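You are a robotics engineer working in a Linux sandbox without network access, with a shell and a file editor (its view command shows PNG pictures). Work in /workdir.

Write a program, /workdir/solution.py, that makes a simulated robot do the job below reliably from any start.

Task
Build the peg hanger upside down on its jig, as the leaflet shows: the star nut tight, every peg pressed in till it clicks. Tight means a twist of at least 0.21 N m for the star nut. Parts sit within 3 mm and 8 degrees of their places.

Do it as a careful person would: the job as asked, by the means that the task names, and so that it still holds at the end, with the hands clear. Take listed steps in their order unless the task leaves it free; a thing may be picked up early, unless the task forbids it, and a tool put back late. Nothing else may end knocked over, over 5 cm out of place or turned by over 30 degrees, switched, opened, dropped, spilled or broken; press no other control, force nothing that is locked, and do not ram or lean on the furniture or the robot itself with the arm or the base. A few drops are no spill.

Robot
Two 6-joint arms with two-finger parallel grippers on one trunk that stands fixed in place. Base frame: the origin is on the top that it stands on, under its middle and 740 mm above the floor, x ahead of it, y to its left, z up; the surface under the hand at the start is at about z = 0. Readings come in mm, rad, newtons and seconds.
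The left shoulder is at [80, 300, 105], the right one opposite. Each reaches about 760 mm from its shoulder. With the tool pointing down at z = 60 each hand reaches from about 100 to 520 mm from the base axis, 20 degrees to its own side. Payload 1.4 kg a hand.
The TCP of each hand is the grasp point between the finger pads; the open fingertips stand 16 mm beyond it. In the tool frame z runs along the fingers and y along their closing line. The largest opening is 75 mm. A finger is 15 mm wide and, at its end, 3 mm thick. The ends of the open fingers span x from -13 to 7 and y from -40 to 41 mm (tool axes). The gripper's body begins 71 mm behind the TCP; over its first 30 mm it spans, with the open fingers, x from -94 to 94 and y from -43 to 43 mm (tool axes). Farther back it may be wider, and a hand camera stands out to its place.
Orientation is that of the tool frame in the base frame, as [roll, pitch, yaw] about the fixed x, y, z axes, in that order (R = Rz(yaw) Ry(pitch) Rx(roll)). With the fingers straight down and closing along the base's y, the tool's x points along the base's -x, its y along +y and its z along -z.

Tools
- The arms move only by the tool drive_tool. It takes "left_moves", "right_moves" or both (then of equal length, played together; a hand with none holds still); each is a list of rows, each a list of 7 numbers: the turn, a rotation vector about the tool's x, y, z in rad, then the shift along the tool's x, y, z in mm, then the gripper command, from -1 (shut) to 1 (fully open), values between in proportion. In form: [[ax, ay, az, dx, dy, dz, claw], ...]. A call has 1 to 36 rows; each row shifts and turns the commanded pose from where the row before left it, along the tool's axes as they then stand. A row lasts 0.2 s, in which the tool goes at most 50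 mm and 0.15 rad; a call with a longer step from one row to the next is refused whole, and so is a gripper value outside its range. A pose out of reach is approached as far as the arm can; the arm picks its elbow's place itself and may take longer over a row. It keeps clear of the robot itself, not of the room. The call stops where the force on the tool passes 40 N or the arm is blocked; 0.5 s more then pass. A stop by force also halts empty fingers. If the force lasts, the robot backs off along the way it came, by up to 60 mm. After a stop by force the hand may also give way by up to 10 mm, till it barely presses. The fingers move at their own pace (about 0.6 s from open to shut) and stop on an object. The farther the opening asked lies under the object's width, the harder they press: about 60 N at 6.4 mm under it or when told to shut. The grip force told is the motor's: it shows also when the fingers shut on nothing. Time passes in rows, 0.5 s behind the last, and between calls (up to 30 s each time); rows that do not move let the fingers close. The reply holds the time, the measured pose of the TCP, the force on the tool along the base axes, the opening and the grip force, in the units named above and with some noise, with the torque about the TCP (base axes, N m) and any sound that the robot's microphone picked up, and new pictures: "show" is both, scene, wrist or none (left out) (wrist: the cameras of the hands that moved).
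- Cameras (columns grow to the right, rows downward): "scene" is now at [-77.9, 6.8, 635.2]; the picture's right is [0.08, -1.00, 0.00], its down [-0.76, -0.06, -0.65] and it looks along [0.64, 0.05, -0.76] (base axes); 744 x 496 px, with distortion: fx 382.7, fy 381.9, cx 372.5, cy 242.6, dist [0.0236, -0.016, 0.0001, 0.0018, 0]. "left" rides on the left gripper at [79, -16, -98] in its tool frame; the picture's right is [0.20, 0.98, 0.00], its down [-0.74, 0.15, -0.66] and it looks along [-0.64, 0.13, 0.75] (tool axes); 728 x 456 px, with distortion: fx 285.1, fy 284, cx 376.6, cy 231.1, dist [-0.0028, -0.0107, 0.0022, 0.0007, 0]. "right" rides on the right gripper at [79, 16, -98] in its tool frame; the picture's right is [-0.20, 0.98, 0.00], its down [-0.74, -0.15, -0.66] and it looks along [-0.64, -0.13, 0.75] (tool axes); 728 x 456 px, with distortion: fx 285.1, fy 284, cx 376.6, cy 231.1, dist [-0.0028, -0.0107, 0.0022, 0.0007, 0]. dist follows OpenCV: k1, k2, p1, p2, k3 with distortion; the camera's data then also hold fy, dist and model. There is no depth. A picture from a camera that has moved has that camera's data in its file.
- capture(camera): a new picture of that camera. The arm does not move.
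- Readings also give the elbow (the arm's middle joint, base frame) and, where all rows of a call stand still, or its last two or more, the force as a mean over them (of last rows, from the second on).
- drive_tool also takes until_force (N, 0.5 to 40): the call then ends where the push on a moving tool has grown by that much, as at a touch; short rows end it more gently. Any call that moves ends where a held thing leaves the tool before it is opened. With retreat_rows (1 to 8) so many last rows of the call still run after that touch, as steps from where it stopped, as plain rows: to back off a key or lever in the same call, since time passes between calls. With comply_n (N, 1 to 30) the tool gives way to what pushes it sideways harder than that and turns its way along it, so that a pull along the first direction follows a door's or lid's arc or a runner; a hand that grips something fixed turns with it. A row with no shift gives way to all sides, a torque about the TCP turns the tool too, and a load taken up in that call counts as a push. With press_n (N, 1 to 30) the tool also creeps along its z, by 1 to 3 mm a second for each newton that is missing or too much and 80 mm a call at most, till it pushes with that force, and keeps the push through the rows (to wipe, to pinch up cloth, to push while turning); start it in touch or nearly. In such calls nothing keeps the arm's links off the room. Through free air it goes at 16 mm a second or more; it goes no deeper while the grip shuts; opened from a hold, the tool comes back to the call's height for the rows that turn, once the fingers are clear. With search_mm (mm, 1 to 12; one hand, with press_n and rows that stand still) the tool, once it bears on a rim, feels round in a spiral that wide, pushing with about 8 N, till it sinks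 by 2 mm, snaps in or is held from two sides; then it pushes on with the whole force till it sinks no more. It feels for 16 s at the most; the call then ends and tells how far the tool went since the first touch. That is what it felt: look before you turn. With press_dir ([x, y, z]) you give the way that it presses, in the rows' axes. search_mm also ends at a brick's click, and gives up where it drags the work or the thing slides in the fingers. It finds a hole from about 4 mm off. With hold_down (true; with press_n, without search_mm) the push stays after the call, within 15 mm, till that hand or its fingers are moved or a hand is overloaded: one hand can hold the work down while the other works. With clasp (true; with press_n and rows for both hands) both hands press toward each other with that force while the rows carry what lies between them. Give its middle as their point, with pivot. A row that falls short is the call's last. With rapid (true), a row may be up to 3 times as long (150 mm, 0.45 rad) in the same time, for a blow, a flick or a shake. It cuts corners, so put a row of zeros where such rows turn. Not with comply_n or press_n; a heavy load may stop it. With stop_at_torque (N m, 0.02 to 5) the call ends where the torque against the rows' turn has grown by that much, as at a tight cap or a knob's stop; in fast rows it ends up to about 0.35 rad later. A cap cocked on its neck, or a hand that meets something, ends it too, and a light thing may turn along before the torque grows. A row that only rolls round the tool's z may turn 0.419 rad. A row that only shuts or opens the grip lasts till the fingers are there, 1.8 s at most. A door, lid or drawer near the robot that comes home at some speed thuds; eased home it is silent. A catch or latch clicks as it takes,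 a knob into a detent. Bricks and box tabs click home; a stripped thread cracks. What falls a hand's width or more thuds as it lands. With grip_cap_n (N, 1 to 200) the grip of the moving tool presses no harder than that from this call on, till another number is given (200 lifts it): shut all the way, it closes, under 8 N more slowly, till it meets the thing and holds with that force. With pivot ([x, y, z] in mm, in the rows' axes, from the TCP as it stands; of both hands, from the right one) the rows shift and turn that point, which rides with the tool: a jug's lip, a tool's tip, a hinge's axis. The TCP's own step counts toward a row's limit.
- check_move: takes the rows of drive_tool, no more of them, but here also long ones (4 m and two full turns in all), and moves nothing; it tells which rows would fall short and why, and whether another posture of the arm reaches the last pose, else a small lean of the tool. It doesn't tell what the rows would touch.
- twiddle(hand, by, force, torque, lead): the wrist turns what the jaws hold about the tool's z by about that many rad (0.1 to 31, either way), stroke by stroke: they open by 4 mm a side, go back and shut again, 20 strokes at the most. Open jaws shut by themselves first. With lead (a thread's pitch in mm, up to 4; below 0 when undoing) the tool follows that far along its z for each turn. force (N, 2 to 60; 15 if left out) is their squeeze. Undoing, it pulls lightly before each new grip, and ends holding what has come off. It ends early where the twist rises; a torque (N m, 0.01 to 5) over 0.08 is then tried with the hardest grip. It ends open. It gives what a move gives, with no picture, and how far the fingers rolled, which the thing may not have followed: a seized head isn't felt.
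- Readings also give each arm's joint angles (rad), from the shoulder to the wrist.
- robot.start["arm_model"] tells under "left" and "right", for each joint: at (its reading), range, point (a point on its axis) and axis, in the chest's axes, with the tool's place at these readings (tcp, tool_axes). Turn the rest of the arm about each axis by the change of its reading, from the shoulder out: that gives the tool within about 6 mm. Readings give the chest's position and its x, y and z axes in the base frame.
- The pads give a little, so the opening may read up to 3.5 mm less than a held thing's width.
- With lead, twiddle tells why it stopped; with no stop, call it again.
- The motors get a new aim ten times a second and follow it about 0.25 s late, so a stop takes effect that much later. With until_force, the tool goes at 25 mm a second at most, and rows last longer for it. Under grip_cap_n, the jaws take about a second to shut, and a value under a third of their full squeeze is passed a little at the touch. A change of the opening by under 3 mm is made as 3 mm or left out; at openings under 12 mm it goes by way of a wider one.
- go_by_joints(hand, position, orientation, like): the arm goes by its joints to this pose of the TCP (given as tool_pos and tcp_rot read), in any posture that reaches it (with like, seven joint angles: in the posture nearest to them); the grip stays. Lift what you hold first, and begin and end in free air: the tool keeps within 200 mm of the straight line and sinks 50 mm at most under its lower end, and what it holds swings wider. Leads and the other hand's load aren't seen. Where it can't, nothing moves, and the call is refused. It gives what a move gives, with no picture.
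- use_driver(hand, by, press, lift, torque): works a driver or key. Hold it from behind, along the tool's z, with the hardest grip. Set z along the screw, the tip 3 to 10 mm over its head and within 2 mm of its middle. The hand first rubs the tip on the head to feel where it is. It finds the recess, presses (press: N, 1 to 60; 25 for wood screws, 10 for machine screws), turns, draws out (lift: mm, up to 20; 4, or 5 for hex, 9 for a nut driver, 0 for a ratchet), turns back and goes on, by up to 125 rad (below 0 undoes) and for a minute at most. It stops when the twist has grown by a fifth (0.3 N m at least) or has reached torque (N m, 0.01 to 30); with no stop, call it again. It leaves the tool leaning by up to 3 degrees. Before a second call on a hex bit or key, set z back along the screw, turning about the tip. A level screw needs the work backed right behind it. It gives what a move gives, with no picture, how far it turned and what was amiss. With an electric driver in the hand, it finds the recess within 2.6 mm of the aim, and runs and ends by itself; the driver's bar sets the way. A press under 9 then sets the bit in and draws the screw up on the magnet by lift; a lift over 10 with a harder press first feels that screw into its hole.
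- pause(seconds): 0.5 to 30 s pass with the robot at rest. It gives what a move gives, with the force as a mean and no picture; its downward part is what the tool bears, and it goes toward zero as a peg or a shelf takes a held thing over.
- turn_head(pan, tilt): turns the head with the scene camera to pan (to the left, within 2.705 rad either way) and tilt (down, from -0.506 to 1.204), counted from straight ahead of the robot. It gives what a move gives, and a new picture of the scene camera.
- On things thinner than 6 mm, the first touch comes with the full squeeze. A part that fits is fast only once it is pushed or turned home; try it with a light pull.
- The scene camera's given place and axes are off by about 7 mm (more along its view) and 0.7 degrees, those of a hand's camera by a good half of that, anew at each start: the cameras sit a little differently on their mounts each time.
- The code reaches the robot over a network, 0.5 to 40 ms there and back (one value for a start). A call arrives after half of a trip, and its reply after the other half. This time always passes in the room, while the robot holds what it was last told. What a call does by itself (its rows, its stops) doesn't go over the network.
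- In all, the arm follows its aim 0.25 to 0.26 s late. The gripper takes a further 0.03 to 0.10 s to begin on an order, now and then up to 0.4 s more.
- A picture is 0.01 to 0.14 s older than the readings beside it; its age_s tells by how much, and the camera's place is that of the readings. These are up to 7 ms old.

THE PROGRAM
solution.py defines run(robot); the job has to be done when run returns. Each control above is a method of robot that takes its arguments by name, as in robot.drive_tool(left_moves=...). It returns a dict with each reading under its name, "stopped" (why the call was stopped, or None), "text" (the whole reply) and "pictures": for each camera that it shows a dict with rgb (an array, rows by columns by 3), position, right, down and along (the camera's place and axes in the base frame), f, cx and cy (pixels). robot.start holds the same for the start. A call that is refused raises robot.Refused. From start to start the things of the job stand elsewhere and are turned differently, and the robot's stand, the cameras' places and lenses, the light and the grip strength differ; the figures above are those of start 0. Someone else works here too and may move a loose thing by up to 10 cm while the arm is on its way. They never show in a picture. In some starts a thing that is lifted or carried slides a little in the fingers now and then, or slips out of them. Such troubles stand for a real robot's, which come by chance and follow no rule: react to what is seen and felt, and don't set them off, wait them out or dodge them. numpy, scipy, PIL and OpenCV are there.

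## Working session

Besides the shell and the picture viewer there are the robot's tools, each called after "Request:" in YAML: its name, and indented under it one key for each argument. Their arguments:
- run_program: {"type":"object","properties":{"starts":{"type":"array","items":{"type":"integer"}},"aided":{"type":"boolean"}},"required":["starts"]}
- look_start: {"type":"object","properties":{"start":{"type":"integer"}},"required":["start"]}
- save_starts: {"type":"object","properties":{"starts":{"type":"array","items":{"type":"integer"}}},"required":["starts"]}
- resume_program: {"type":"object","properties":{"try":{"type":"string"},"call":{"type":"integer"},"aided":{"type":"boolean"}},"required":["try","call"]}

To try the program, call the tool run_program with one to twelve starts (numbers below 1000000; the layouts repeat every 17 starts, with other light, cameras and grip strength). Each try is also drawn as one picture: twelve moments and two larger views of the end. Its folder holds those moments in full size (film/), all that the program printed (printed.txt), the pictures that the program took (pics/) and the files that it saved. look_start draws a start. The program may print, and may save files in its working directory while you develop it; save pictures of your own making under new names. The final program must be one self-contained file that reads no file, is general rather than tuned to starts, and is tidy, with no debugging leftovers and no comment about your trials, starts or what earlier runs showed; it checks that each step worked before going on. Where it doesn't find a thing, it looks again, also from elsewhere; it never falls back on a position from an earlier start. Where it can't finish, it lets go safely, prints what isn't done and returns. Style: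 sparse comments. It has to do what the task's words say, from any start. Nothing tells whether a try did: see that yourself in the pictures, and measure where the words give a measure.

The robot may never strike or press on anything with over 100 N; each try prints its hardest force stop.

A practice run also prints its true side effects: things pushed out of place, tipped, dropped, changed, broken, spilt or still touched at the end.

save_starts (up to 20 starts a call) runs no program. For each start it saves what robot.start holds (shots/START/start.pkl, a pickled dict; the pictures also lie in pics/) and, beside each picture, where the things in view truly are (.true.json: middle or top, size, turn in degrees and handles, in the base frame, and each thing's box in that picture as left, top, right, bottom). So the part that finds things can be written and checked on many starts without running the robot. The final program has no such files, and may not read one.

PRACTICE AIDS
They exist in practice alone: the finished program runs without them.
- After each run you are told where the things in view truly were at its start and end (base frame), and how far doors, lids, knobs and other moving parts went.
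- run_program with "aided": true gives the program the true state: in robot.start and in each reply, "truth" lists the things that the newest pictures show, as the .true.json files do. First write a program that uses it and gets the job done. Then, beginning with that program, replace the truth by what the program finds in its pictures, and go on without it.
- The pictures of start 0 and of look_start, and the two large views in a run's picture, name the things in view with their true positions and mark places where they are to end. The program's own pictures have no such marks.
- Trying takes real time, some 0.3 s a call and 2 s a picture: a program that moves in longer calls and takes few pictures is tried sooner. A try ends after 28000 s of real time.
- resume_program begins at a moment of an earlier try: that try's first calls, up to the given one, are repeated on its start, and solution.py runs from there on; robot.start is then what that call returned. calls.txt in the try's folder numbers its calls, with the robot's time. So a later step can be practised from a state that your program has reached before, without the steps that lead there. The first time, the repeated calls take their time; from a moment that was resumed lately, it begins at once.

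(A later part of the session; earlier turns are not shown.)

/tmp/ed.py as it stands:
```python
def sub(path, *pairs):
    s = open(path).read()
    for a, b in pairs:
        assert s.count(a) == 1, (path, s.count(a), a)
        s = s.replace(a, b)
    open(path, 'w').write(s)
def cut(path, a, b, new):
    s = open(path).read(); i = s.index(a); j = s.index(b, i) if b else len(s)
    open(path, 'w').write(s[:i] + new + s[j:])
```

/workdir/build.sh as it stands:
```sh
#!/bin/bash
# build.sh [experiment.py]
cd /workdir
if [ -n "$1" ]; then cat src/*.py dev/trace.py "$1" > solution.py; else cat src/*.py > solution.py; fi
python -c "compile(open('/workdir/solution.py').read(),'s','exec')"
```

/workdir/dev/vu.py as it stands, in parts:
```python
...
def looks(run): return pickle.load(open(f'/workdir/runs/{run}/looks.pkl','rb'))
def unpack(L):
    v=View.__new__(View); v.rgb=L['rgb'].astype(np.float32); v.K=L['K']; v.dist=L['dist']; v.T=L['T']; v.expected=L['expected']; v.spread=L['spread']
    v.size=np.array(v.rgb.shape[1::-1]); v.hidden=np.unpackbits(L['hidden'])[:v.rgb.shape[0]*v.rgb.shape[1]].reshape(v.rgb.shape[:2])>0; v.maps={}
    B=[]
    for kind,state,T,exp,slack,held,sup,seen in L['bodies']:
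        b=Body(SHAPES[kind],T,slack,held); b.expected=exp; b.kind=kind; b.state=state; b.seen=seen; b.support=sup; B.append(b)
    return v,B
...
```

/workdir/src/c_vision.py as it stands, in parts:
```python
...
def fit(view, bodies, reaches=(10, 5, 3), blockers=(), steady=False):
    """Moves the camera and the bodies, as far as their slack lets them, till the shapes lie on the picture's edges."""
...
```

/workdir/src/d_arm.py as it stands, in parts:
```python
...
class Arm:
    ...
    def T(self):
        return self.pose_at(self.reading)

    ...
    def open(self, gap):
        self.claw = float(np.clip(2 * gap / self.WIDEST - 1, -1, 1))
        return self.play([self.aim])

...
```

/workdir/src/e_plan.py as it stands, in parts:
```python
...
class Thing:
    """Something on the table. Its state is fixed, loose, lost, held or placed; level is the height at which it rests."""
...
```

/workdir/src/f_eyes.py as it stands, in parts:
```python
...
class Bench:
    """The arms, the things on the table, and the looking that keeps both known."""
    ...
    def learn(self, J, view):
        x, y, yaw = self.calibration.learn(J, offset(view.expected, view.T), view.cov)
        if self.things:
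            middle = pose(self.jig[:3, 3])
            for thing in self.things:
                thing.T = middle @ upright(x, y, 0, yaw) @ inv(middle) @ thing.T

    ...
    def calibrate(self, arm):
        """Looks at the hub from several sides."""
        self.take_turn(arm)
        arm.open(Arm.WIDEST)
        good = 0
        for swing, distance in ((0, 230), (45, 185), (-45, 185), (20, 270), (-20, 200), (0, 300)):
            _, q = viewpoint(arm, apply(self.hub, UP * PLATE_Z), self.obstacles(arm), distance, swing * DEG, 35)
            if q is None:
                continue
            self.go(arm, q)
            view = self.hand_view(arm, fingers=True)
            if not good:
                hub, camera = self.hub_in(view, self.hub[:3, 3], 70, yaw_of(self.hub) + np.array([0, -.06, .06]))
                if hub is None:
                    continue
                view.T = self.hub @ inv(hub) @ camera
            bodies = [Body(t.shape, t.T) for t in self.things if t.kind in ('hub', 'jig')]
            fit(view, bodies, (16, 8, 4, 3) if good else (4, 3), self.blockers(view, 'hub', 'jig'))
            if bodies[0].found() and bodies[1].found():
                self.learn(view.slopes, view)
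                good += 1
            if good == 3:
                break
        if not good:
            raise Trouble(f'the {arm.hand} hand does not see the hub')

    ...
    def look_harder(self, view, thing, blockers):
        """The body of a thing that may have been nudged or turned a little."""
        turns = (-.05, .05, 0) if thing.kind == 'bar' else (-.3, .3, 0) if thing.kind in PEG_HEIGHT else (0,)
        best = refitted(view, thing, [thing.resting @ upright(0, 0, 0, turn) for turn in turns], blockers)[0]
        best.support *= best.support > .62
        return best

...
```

View /tmp/s.png

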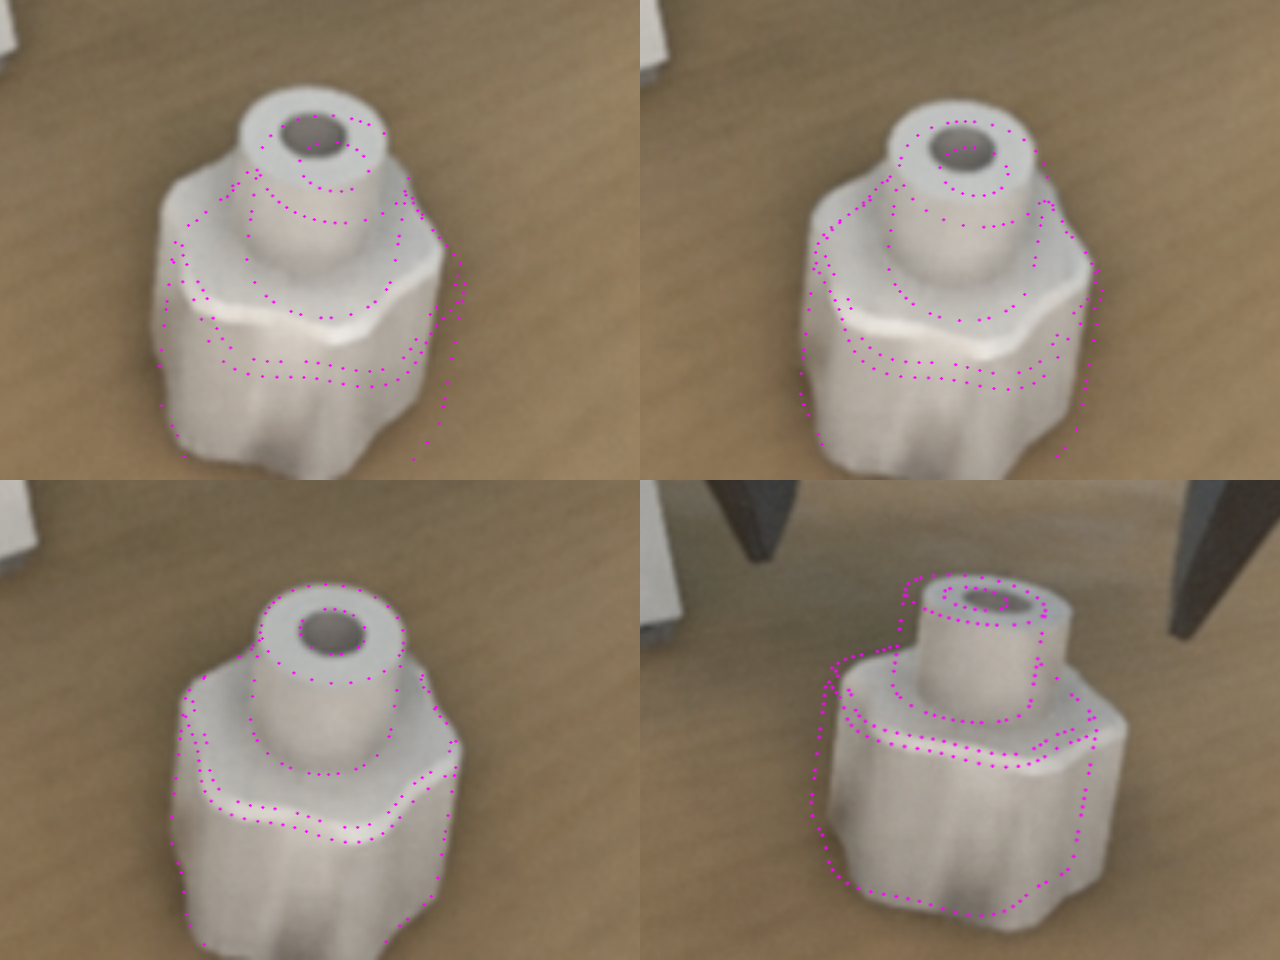

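```bash
cd /workdir && python - <<'E'
import sys; sys.path.insert(0,'/tmp')
from ed import *
sub('src/f_eyes.py', ("""        if not good:
            return view, bodies
        fit(view, good, (3,), [body for body in bodies.values() if body not in good])
        self.learn(view.slopes, view)
""", """        if good:
            fit(view, good, (3,), [body for body in bodies.values() if body not in good])
            self.learn(view.slopes, view)
        else:
            view.T = view.expected
"""))
E
cat > /tmp/t.py <<'E'
exec(open('/workdir/dev/vu.py').read())
L=looks('035_start87')
for i in (47,50,54):
    v,B=unpack(L[i]); v.T=v.expected
    t=Thing('nut',B[0].expected); t.level=0.
    b=Bench.look_harder(None,v,t,[]); print(b.support,b.T[:3,3]-t.T[:3,3])
E
python /tmp/t.py; cat dev/drop.py; sed -n 1,84p src/e_plan.py
```

```text
0.7299162372709372 [7.02 0.96 0.09]
0.7165927792218937 [ 7.16 -0.96  0.07]
0.735606759901056 [-5.09 -3.03  0.34]
START = int((re.findall(r'start(\d+)', os.getcwd()) or [0])[-1])
_dice = np.random.default_rng(START)
PEGS_ONLY = START % 2 == 0
DROPS = {k: (int(_dice.integers(COUNT[k])), float(_dice.choice([0, .35, .7, 1]))) for k in (('yellow', 'red', 'green') if PEGS_ONLY else ('bar', 'disc', 'nut'))}
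def _drop(job, arm, place, entry):
    kind = arm.held.kind
    if kind in DROPS and len(job.all(kind, 'placed')) == DROPS[kind][0]:
        f = DROPS.pop(kind)[1]
        near = inverse(arm.hand, job.tool_for(arm, place(), entry + 9))
        path, step = route(arm, arm.lifted(near, forward(arm.hand, near)[2, 3] + 25), job.obstacles(arm))
        aims = arm.rows_to(map(arm.as_read, path), step); k = int(f * len(aims))
        rows = ([arm.aim] + aims)[:k + 1]
        if rows[:-2]: arm.play(rows[:-2])
        held, arm.held, arm.claw = arm.held, None, (arm.gap + 10) / 37.5 - 1
        arm.play(rows[-2:]); arm.claw = -1.; arm.play([arm.aim] * 3); arm.held = held
        say('DROPPED', kind, f, arm.T[:3, 3]); print('dropped', kind, f, arm.T[:3, 3].round())
        arm.play([arm.aim])
_wrap(Job, 'bring_over', before=_drop)
_left = Job.left_to_do
if not PEGS_ONLY: Job.left_to_do = lambda s: [x for x in _left(s) if x in ('bar', 'disc', 'nut')]
def experiment(robot):
    print(os.getcwd()[-14:], DROPS)
    whole(Job(robot))


# ---------------------------------------------------------------- planning

class Thing:
    """Something on the table. Its state is fixed, loose, lost, held or placed; level is the height at which it rests."""

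    def __init__(self, kind, T, state='loose'):
        self.kind, self.shape, self.T, self.state = kind, SHAPES[kind], T, state
        self.checked = self.fell = False
        self.level, self.base = T[2, 3], None
        self.tries, self.sought, self.failures = [], [], 0

    @property
    def middle(self):
        return apply(self.T, self.shape.middle)

    @property
    def resting(self):
        return self.T if self.fell or self.level is None else upright(*self.T[:2, 3], self.level, yaw_of(self.T))

    @property
    def in_stand(self):
        return self.kind in PEG_HEIGHT and self.state in ('loose', 'lost') and not self.fell

    def dislike(self, arm, grasp):
        """A cost that grows with each earlier try to take the thing in much the same way."""
        return 5 * sum(hand == arm.hand and np.sum(R * grasp.T[:3, :3]) > 2.9 for hand, R in self.tries) ** 2


class Grasp:
    """Where the TCP lies in a part's axes, how wide the part is there, and how little that is liked."""

    def __init__(self, point, heading, lean, width, cost=0., spare=17., roll=0.):
        R = pointing(heading, lean) @ rz(roll)
        self.T, self.width, self.lean = pose(point - R @ [-1, 0, 6], R), width, lean
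        self.opening, self.cost = width + spare, cost


def lowest_grip(lean):
    """The lowest that the middle of the pads may be over a surface."""
    return 1.5 + 10 * np.cos(lean) + max(8 * np.sin(lean), -12 * np.sin(lean))


def grasps_of(kind):
    leans = np.r_[-30, -20, -10, 0:51:5] * DEG
    if kind == 'bar':
        return [Grasp((x, 0, lowest_grip(lean)), heading, lean, 16, cost + abs(lean - .1) * 3 + heading * .2)
                for x, cost in ((36, 0), (48, .3), (80, 1.5)) for heading in (0, np.pi) for lean in leans[1:]]
    if kind in ('disc', 'nut'):
        floor, width = (4.6, 26) if kind == 'disc' else (0, 33)
        return [Grasp((0, 0, floor + lowest_grip(lean)), heading, lean, width, abs(lean - .2) * 3)
                for heading in np.arange(12) * 30 * DEG for lean in leans]
    height = PEG_HEIGHT[kind]
    deep = [((0, 0, z * height), lean, cost, 17) for lean in leans for z, cost in ((.4, 0), (.56, .5))]
    shallow = [((-4, 0, z * height), lean * DEG, 3, 12) for lean, z in ((0, .66), (35, .45), (45, .45), (50, .45))]
    return [Grasp(rz(heading) @ point, heading, lean, width, cost + more + abs(lean - .3) * 3, spare)
            for heading, width, more in zip(np.arange(4) * np.pi / 2, (16, PEG_WIDTH[kind]) * 2, (.5, 0) * 2)
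            for point, lean, cost, spare in deep + shallow]


def odd_grasps_of(kind):
    """Grasps that are only good for moving a part to a better place or posture."""
    if kind == 'bar':
        return [Grasp((x, 0, lowest_grip(lean)), heading, lean, 16, 2, 13)
                for x in (0, 15, 100) for heading in (0, np.pi) for lean in np.arange(-30, 51, 15) * DEG]
    if kind == 'nut':
        return [Grasp((0, 0, 11), k * np.pi / 6, lean * DEG, 33) for k in range(12) for lean in (70, 90, 110, 135, 160)]
    return [Grasp(rz(k * np.pi / 2) @ (-4, 0, .45 * PEG_HEIGHT[kind]), k * np.pi / 2, lean * DEG, PEG_WIDTH[kind] if k % 2 else 16, 0, 14)
            for k in range(4) for lean in (65, 80, 100, 115, 130) if kind in PEG_HEIGHT]


def touches_of(kind):
    """Poses of the shut fingers with their tips just over the top of a part."""
    points = dict(bar=[(x, 0, BAR_TOP) for x in (15, 40, 90, 105)], disc=at_level(ring(31, 12), 4.6), nut=[(0, 0, NUT_TOP)])
    postures = [(lean, 0) for lean in (-20, -10, 5, 20, 35, 45)] + list(itertools.product((25, 55), (90, -90)))
    tips, touches = at_level(oblong(-6, 6, -3, 3), 7.5), []
    for point, heading, (lean, roll) in itertools.product(points.get(kind, ()), np.arange(12) * np.pi / 6, np.radians(postures)):
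        corners = tips @ (pointing(heading, lean) @ rz(roll)).T
        lowest = corners[np.argsort(corners[:, 2])[:2]].mean(0)
        touches.append(Grasp(point + UP * 2 - lowest, heading, lean, 0, abs(lean) + abs(roll), 0, roll))
    return touches
```

```bash
cd /workdir && sed -n 1,30p src/a_geom.py; sed -n 85,227p src/e_plan.py; ./build.sh; python dev/lint.py | tail -8; grep -n "#" solution.py | grep -v "^[0-9]*:\s*# ---" | cut -c1-200
```

```text
"""Builds the peg hanger on its jig. Lengths are in mm, angles in rad, poses are 4 x 4 matrices."""
import copy
import functools
import itertools
import re

import cv2
import numpy as np
from scipy.optimize import linear_sum_assignment
from scipy.spatial import ConvexHull
from scipy.spatial.transform import Rotation

DEG = np.pi / 180
UP = np.array([0., 0, 1])
HANDS = ('left', 'right')


# ---------------------------------------------------------------- geometry

def rx(a):
    c, s = np.cos(a), np.sin(a)
    return np.array([[1, 0, 0], [0, c, -s], [0, s, c]])


def ry(a):
    c, s = np.cos(a), np.sin(a)
    return np.array([[c, 0, s], [0, 1, 0], [-s, 0, c]])


def rz(a):
COUNT = dict(bar=4, disc=1, nut=1, yellow=4, red=4, green=1)
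GRASPS = {kind: grasps_of(kind) for kind in COUNT}
ENTRY = dict(bar=PLATE_Z + PIN_HEIGHT - BAR_SEAT, disc=STUD_Z - DISC_SEAT, nut=STUD_Z - NUT_SEAT,
             **{colour: STEM for colour in PEG_HEIGHT})
HOPELESS = 1000.


def clear_above(kind):
    """How far a hand rises to be clear of a part that it has let go."""
    return 22 + PEG_HEIGHT.get(kind, 20) * .7


def approach(arm, goal, grasp, kind, rise, obstacles):
    """The cost of coming down onto a TCP pose, the last rise mm without turning, and the gaps on that way."""
    path = [inverse(arm.hand, shifted(goal, UP * z)) for z in (0, rise / 2, rise)]
    room = min(arm.room(q, grasp.opening) for q in path)
    if room < .03 or kind in PEG_HEIGHT and rise > STEM + 5 and arm.room(path[0] + 34 * press_lead(arm.hand, path[0]), 16) < .03:
        return None
    over = arm.lifted(path[-1], goal[2, 3] + max(rise, clear_above(kind)))
    if over is None:
        return None
    both = np.vstack([hand_balls(arm.hand, grasp.opening), hand_balls(arm.hand, grasp.width)[:2 * len(FINGER_BALLS)]])
    # The fingertips are meant to come close to what the part lies on.
    both[:, 3] += np.where(both[:, 2] > 10, -3, np.where(both[:, 2] < -80, 4, 0))
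    balls = np.vstack([arm_balls(arm.hand, q, both) for q in (*path, (path[-1] + over) / 2, over)])
    reach = norm(goal[:2, 3] - BASE[arm.hand][:2])
    cost = (.15 / room) ** 2 + 100 * (room < .06) + (reach / 450) ** 2 + 2 * max(abs(path[0][5]) - 1.2, 0) + abs(path[0][4])
    return cost, obstacles.gaps(balls)


def crowding(gap):
    return HOPELESS if gap < 1.5 else 8 / gap


class Options:
    """The ways in which each of some (arm, grasp) pairs can get at each of some places of a kind of part.
    A place is a list of poses that are as good as each other."""

    def __init__(self, keys, kind, places, rise, others):
        stand_ins = [Thing(kind, choices[0]) for choices in places]
        obstacles, self.ways = Obstacles(others + stand_ins), [[] for _ in places]
        for (arm, grasp), (i, choices) in itertools.product(keys, enumerate(places)):
            for T in choices:
                way = approach(arm, T @ grasp.T, grasp, kind, rise, obstacles)
                if way:
                    cost, gaps = way
                    fixed = min(gaps[-1], *gaps[:len(others)])
                    if crowding(fixed) < HOPELESS:
                        self.ways[i].append(((arm, grasp), T, cost, fixed, gaps[len(others):-1]))

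    def costs(self, i=0, present=()):
        """The cost and pose for each (arm, grasp) at place i, when the places in present are taken by parts."""
        found = {}
        for key, T, cost, fixed, gaps in self.ways[i]:
            cost += crowding(min([fixed] + [gaps[k] for k in present if k != i]))
            if cost < found.get(key, (HOPELESS,))[0]:
                found[key] = cost, T
        return found


def cheapest(ways):
    """The cost, (arm, grasp) and pose of the best of some ways."""
    return min([(cost + key[1].cost, key, T) for key, (cost, T) in ways.items()], key=lambda way: way[0], default=(HOPELESS, None, None))


def pick_rise(kind):
    return STEM + 4 if kind in PEG_HEIGHT else 6


def plan_step(arms, parts, seats, others):
    """The first move of the cheapest order that brings the parts to the seats: (part, seat's number, arm, grasp).
    Arm and grasp are None if no single grasp will do."""
    kind = parts[0].kind
    keys = list(itertools.product(arms, GRASPS[kind]))
    picks = Options(keys, kind, [[part.T] for part in parts], pick_rise(kind), others)
    places = Options(keys, kind, seats, ENTRY[kind] + 9, others)

    @functools.cache
    def best(loose, free):
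        if not loose:
            return 0, None
        moves, taken = [], set(range(len(seats))) - free
        for (i, pick), (j, place) in itertools.product([(i, picks.costs(i, loose)) for i in loose],
                                                       [(j, places.costs(j, taken)) for j in free]):
            direct = [(pick[key][0] + place[key][0] + key[1].cost + parts[i].dislike(*key), key)
                      for key in pick if key in place]
            detour = 40 + sum(min([cost for cost, _ in side.values()], default=200 + 50 * len(loose)) for side in (pick, place))
            cost, key = min(direct + [(detour + len(loose) * (.01 + 100 * parts[i].failures), (None, None))], key=lambda move: move[0])
            moves.append((cost + best(loose - {i}, free - {j})[0], (parts[i], j, *key)))
        return min(moves, key=lambda move: move[0])
    return best(frozenset(range(len(parts))), frozenset(range(len(seats))))


def path_margin(arm, path, obstacles, on_tool):
    """The least gap along a path of joint angles, less what is wanted there: more, the farther from its ends."""
    samples = [a + (b - a) * k for a, b in zip(path, path[1:])
               for k in np.linspace(0, 1, int(np.abs(b - a).max() / 0.035) + 2)]
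    rooms = [arm.room(q) for q in samples]
    if min(rooms) < min(.055, rooms[0], rooms[-1]) - .01:
        return -HOPELESS, 0
    balls = [arm_balls(arm.hand, q, on_tool) for q in samples]
    gaps = np.array([obstacles.gaps(b).min() for b in balls])
    run = np.r_[0, np.cumsum([norm(b[0, :3] - a[0, :3]) for a, b in zip(balls, balls[1:])])]
    wanted = np.minimum(24, np.minimum(gaps[0] + .15 * run, gaps[-1] + .15 * (run[-1] - run)) - 2)
    return np.min(gaps - wanted), gaps[len(gaps) // 8:-len(gaps) // 8].min(initial=99)


def paths(arm, start, goal):
    """Paths of joint angles that rise, cross over and come down: the plain ones first."""
    top, dice = max(forward(arm.hand, q)[2, 3] for q in (start, goal)), np.random.default_rng(0)
    for inward, z in [(0, 0)] + list(itertools.product((0, 70, 150), top + np.array([0, 30, 60, 100, 150, 210]))):
        yield [start, arm.lifted(start, z, inward), arm.lifted(goal, z, inward), goal]
    for _ in range(120):
        z, aside = top + dice.uniform(0, 150), dice.normal(0, .2, (2, 6)) * [1, .5, .5, .5, 1, 2] * dice.uniform(0, 1, (2, 1))
        yield [start, arm.lifted(start + aside[0], z), arm.lifted(goal + aside[1], z), goal]


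def route(arm, goal, obstacles):
    """A path of joint angles to the goal, over the things on the table, and the step in which to follow it."""
    on_tool, tried = arm.on_tool(), []
    for path in paths(arm, arm.q, goal):
        if all(q is not None for q in path):
            margin, least = path_margin(arm, path, obstacles, on_tool)
            if margin >= 0:
                return path[1:], 38.
            tried.append((margin, least, path[1:]))
    _, least, path = max(tried, key=lambda entry: entry[0], default=(0, 0, None))
    if least < 3:
        raise Trouble(f'no free way for the {arm.hand} arm')
    return path, 12.


def viewpoint(arm, target, obstacles, distance, swing=0., gap=25.):
    """Joint angles from which the hand's camera sees the target from about that far, as steeply as it can."""
    radial = np.arctan2(*(target - BASE[arm.hand])[1::-1])
    sight = np.array([-np.sin(19 * DEG), .1 * SIDE[arm.hand], np.cos(19 * DEG)])
    options = itertools.product(np.arange(0, 61, 4), (0, 20, -20, 40, -40, 65, -65), (0, 25, 50, 90, 140, 200))
    for lean, turn, extra in sorted(options, key=lambda o: o[0] + .6 * abs(o[1]) + .35 * o[2]):
        R = pointing(radial + swing + turn * DEG, lean * DEG)
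        q = inverse(arm.hand, pose(target - R @ (arm.camera_seat[:3, 3] + sight * (distance + extra)), R))
        if arm.room(q, arm.WIDEST) > 0.06 and obstacles.gaps(arm_balls(arm.hand, q, arm.on_tool())).min() > gap:
            return lean + .35 * extra + norm(target - BASE[arm.hand]) / 30, q
    return HOPELESS, None
unused local .0 in genexpr
unused local keys in look_over
unused local .0 in genexpr
unused local words in finish
unused globals {'peg_shape', 'run', 'finger_shape', 'grasps_of'}
unused attrs set()
unknown attrs set()
long lines [] lines 2405
948:                step[:3] = step[:3].round(1)  # the robot takes shifts in tenths of a mm
1154:    # The fingertips are meant to come close to what the part lies on.
1597:        body.weight = body.weight * np.where((z < 0) & (x < 12), .25, 1)  # in the fingers' shadow
2314:            # The disc hides the hub, but the bars' holes sit on its pins.
```

```bash
cd /workdir && ./build.sh && grep -c "open('\|pickle\|truth" solution.py; md5sum solution.py
```

```text
1
5b830a5bd3e885f305115952b6c98d6d  solution.py
```

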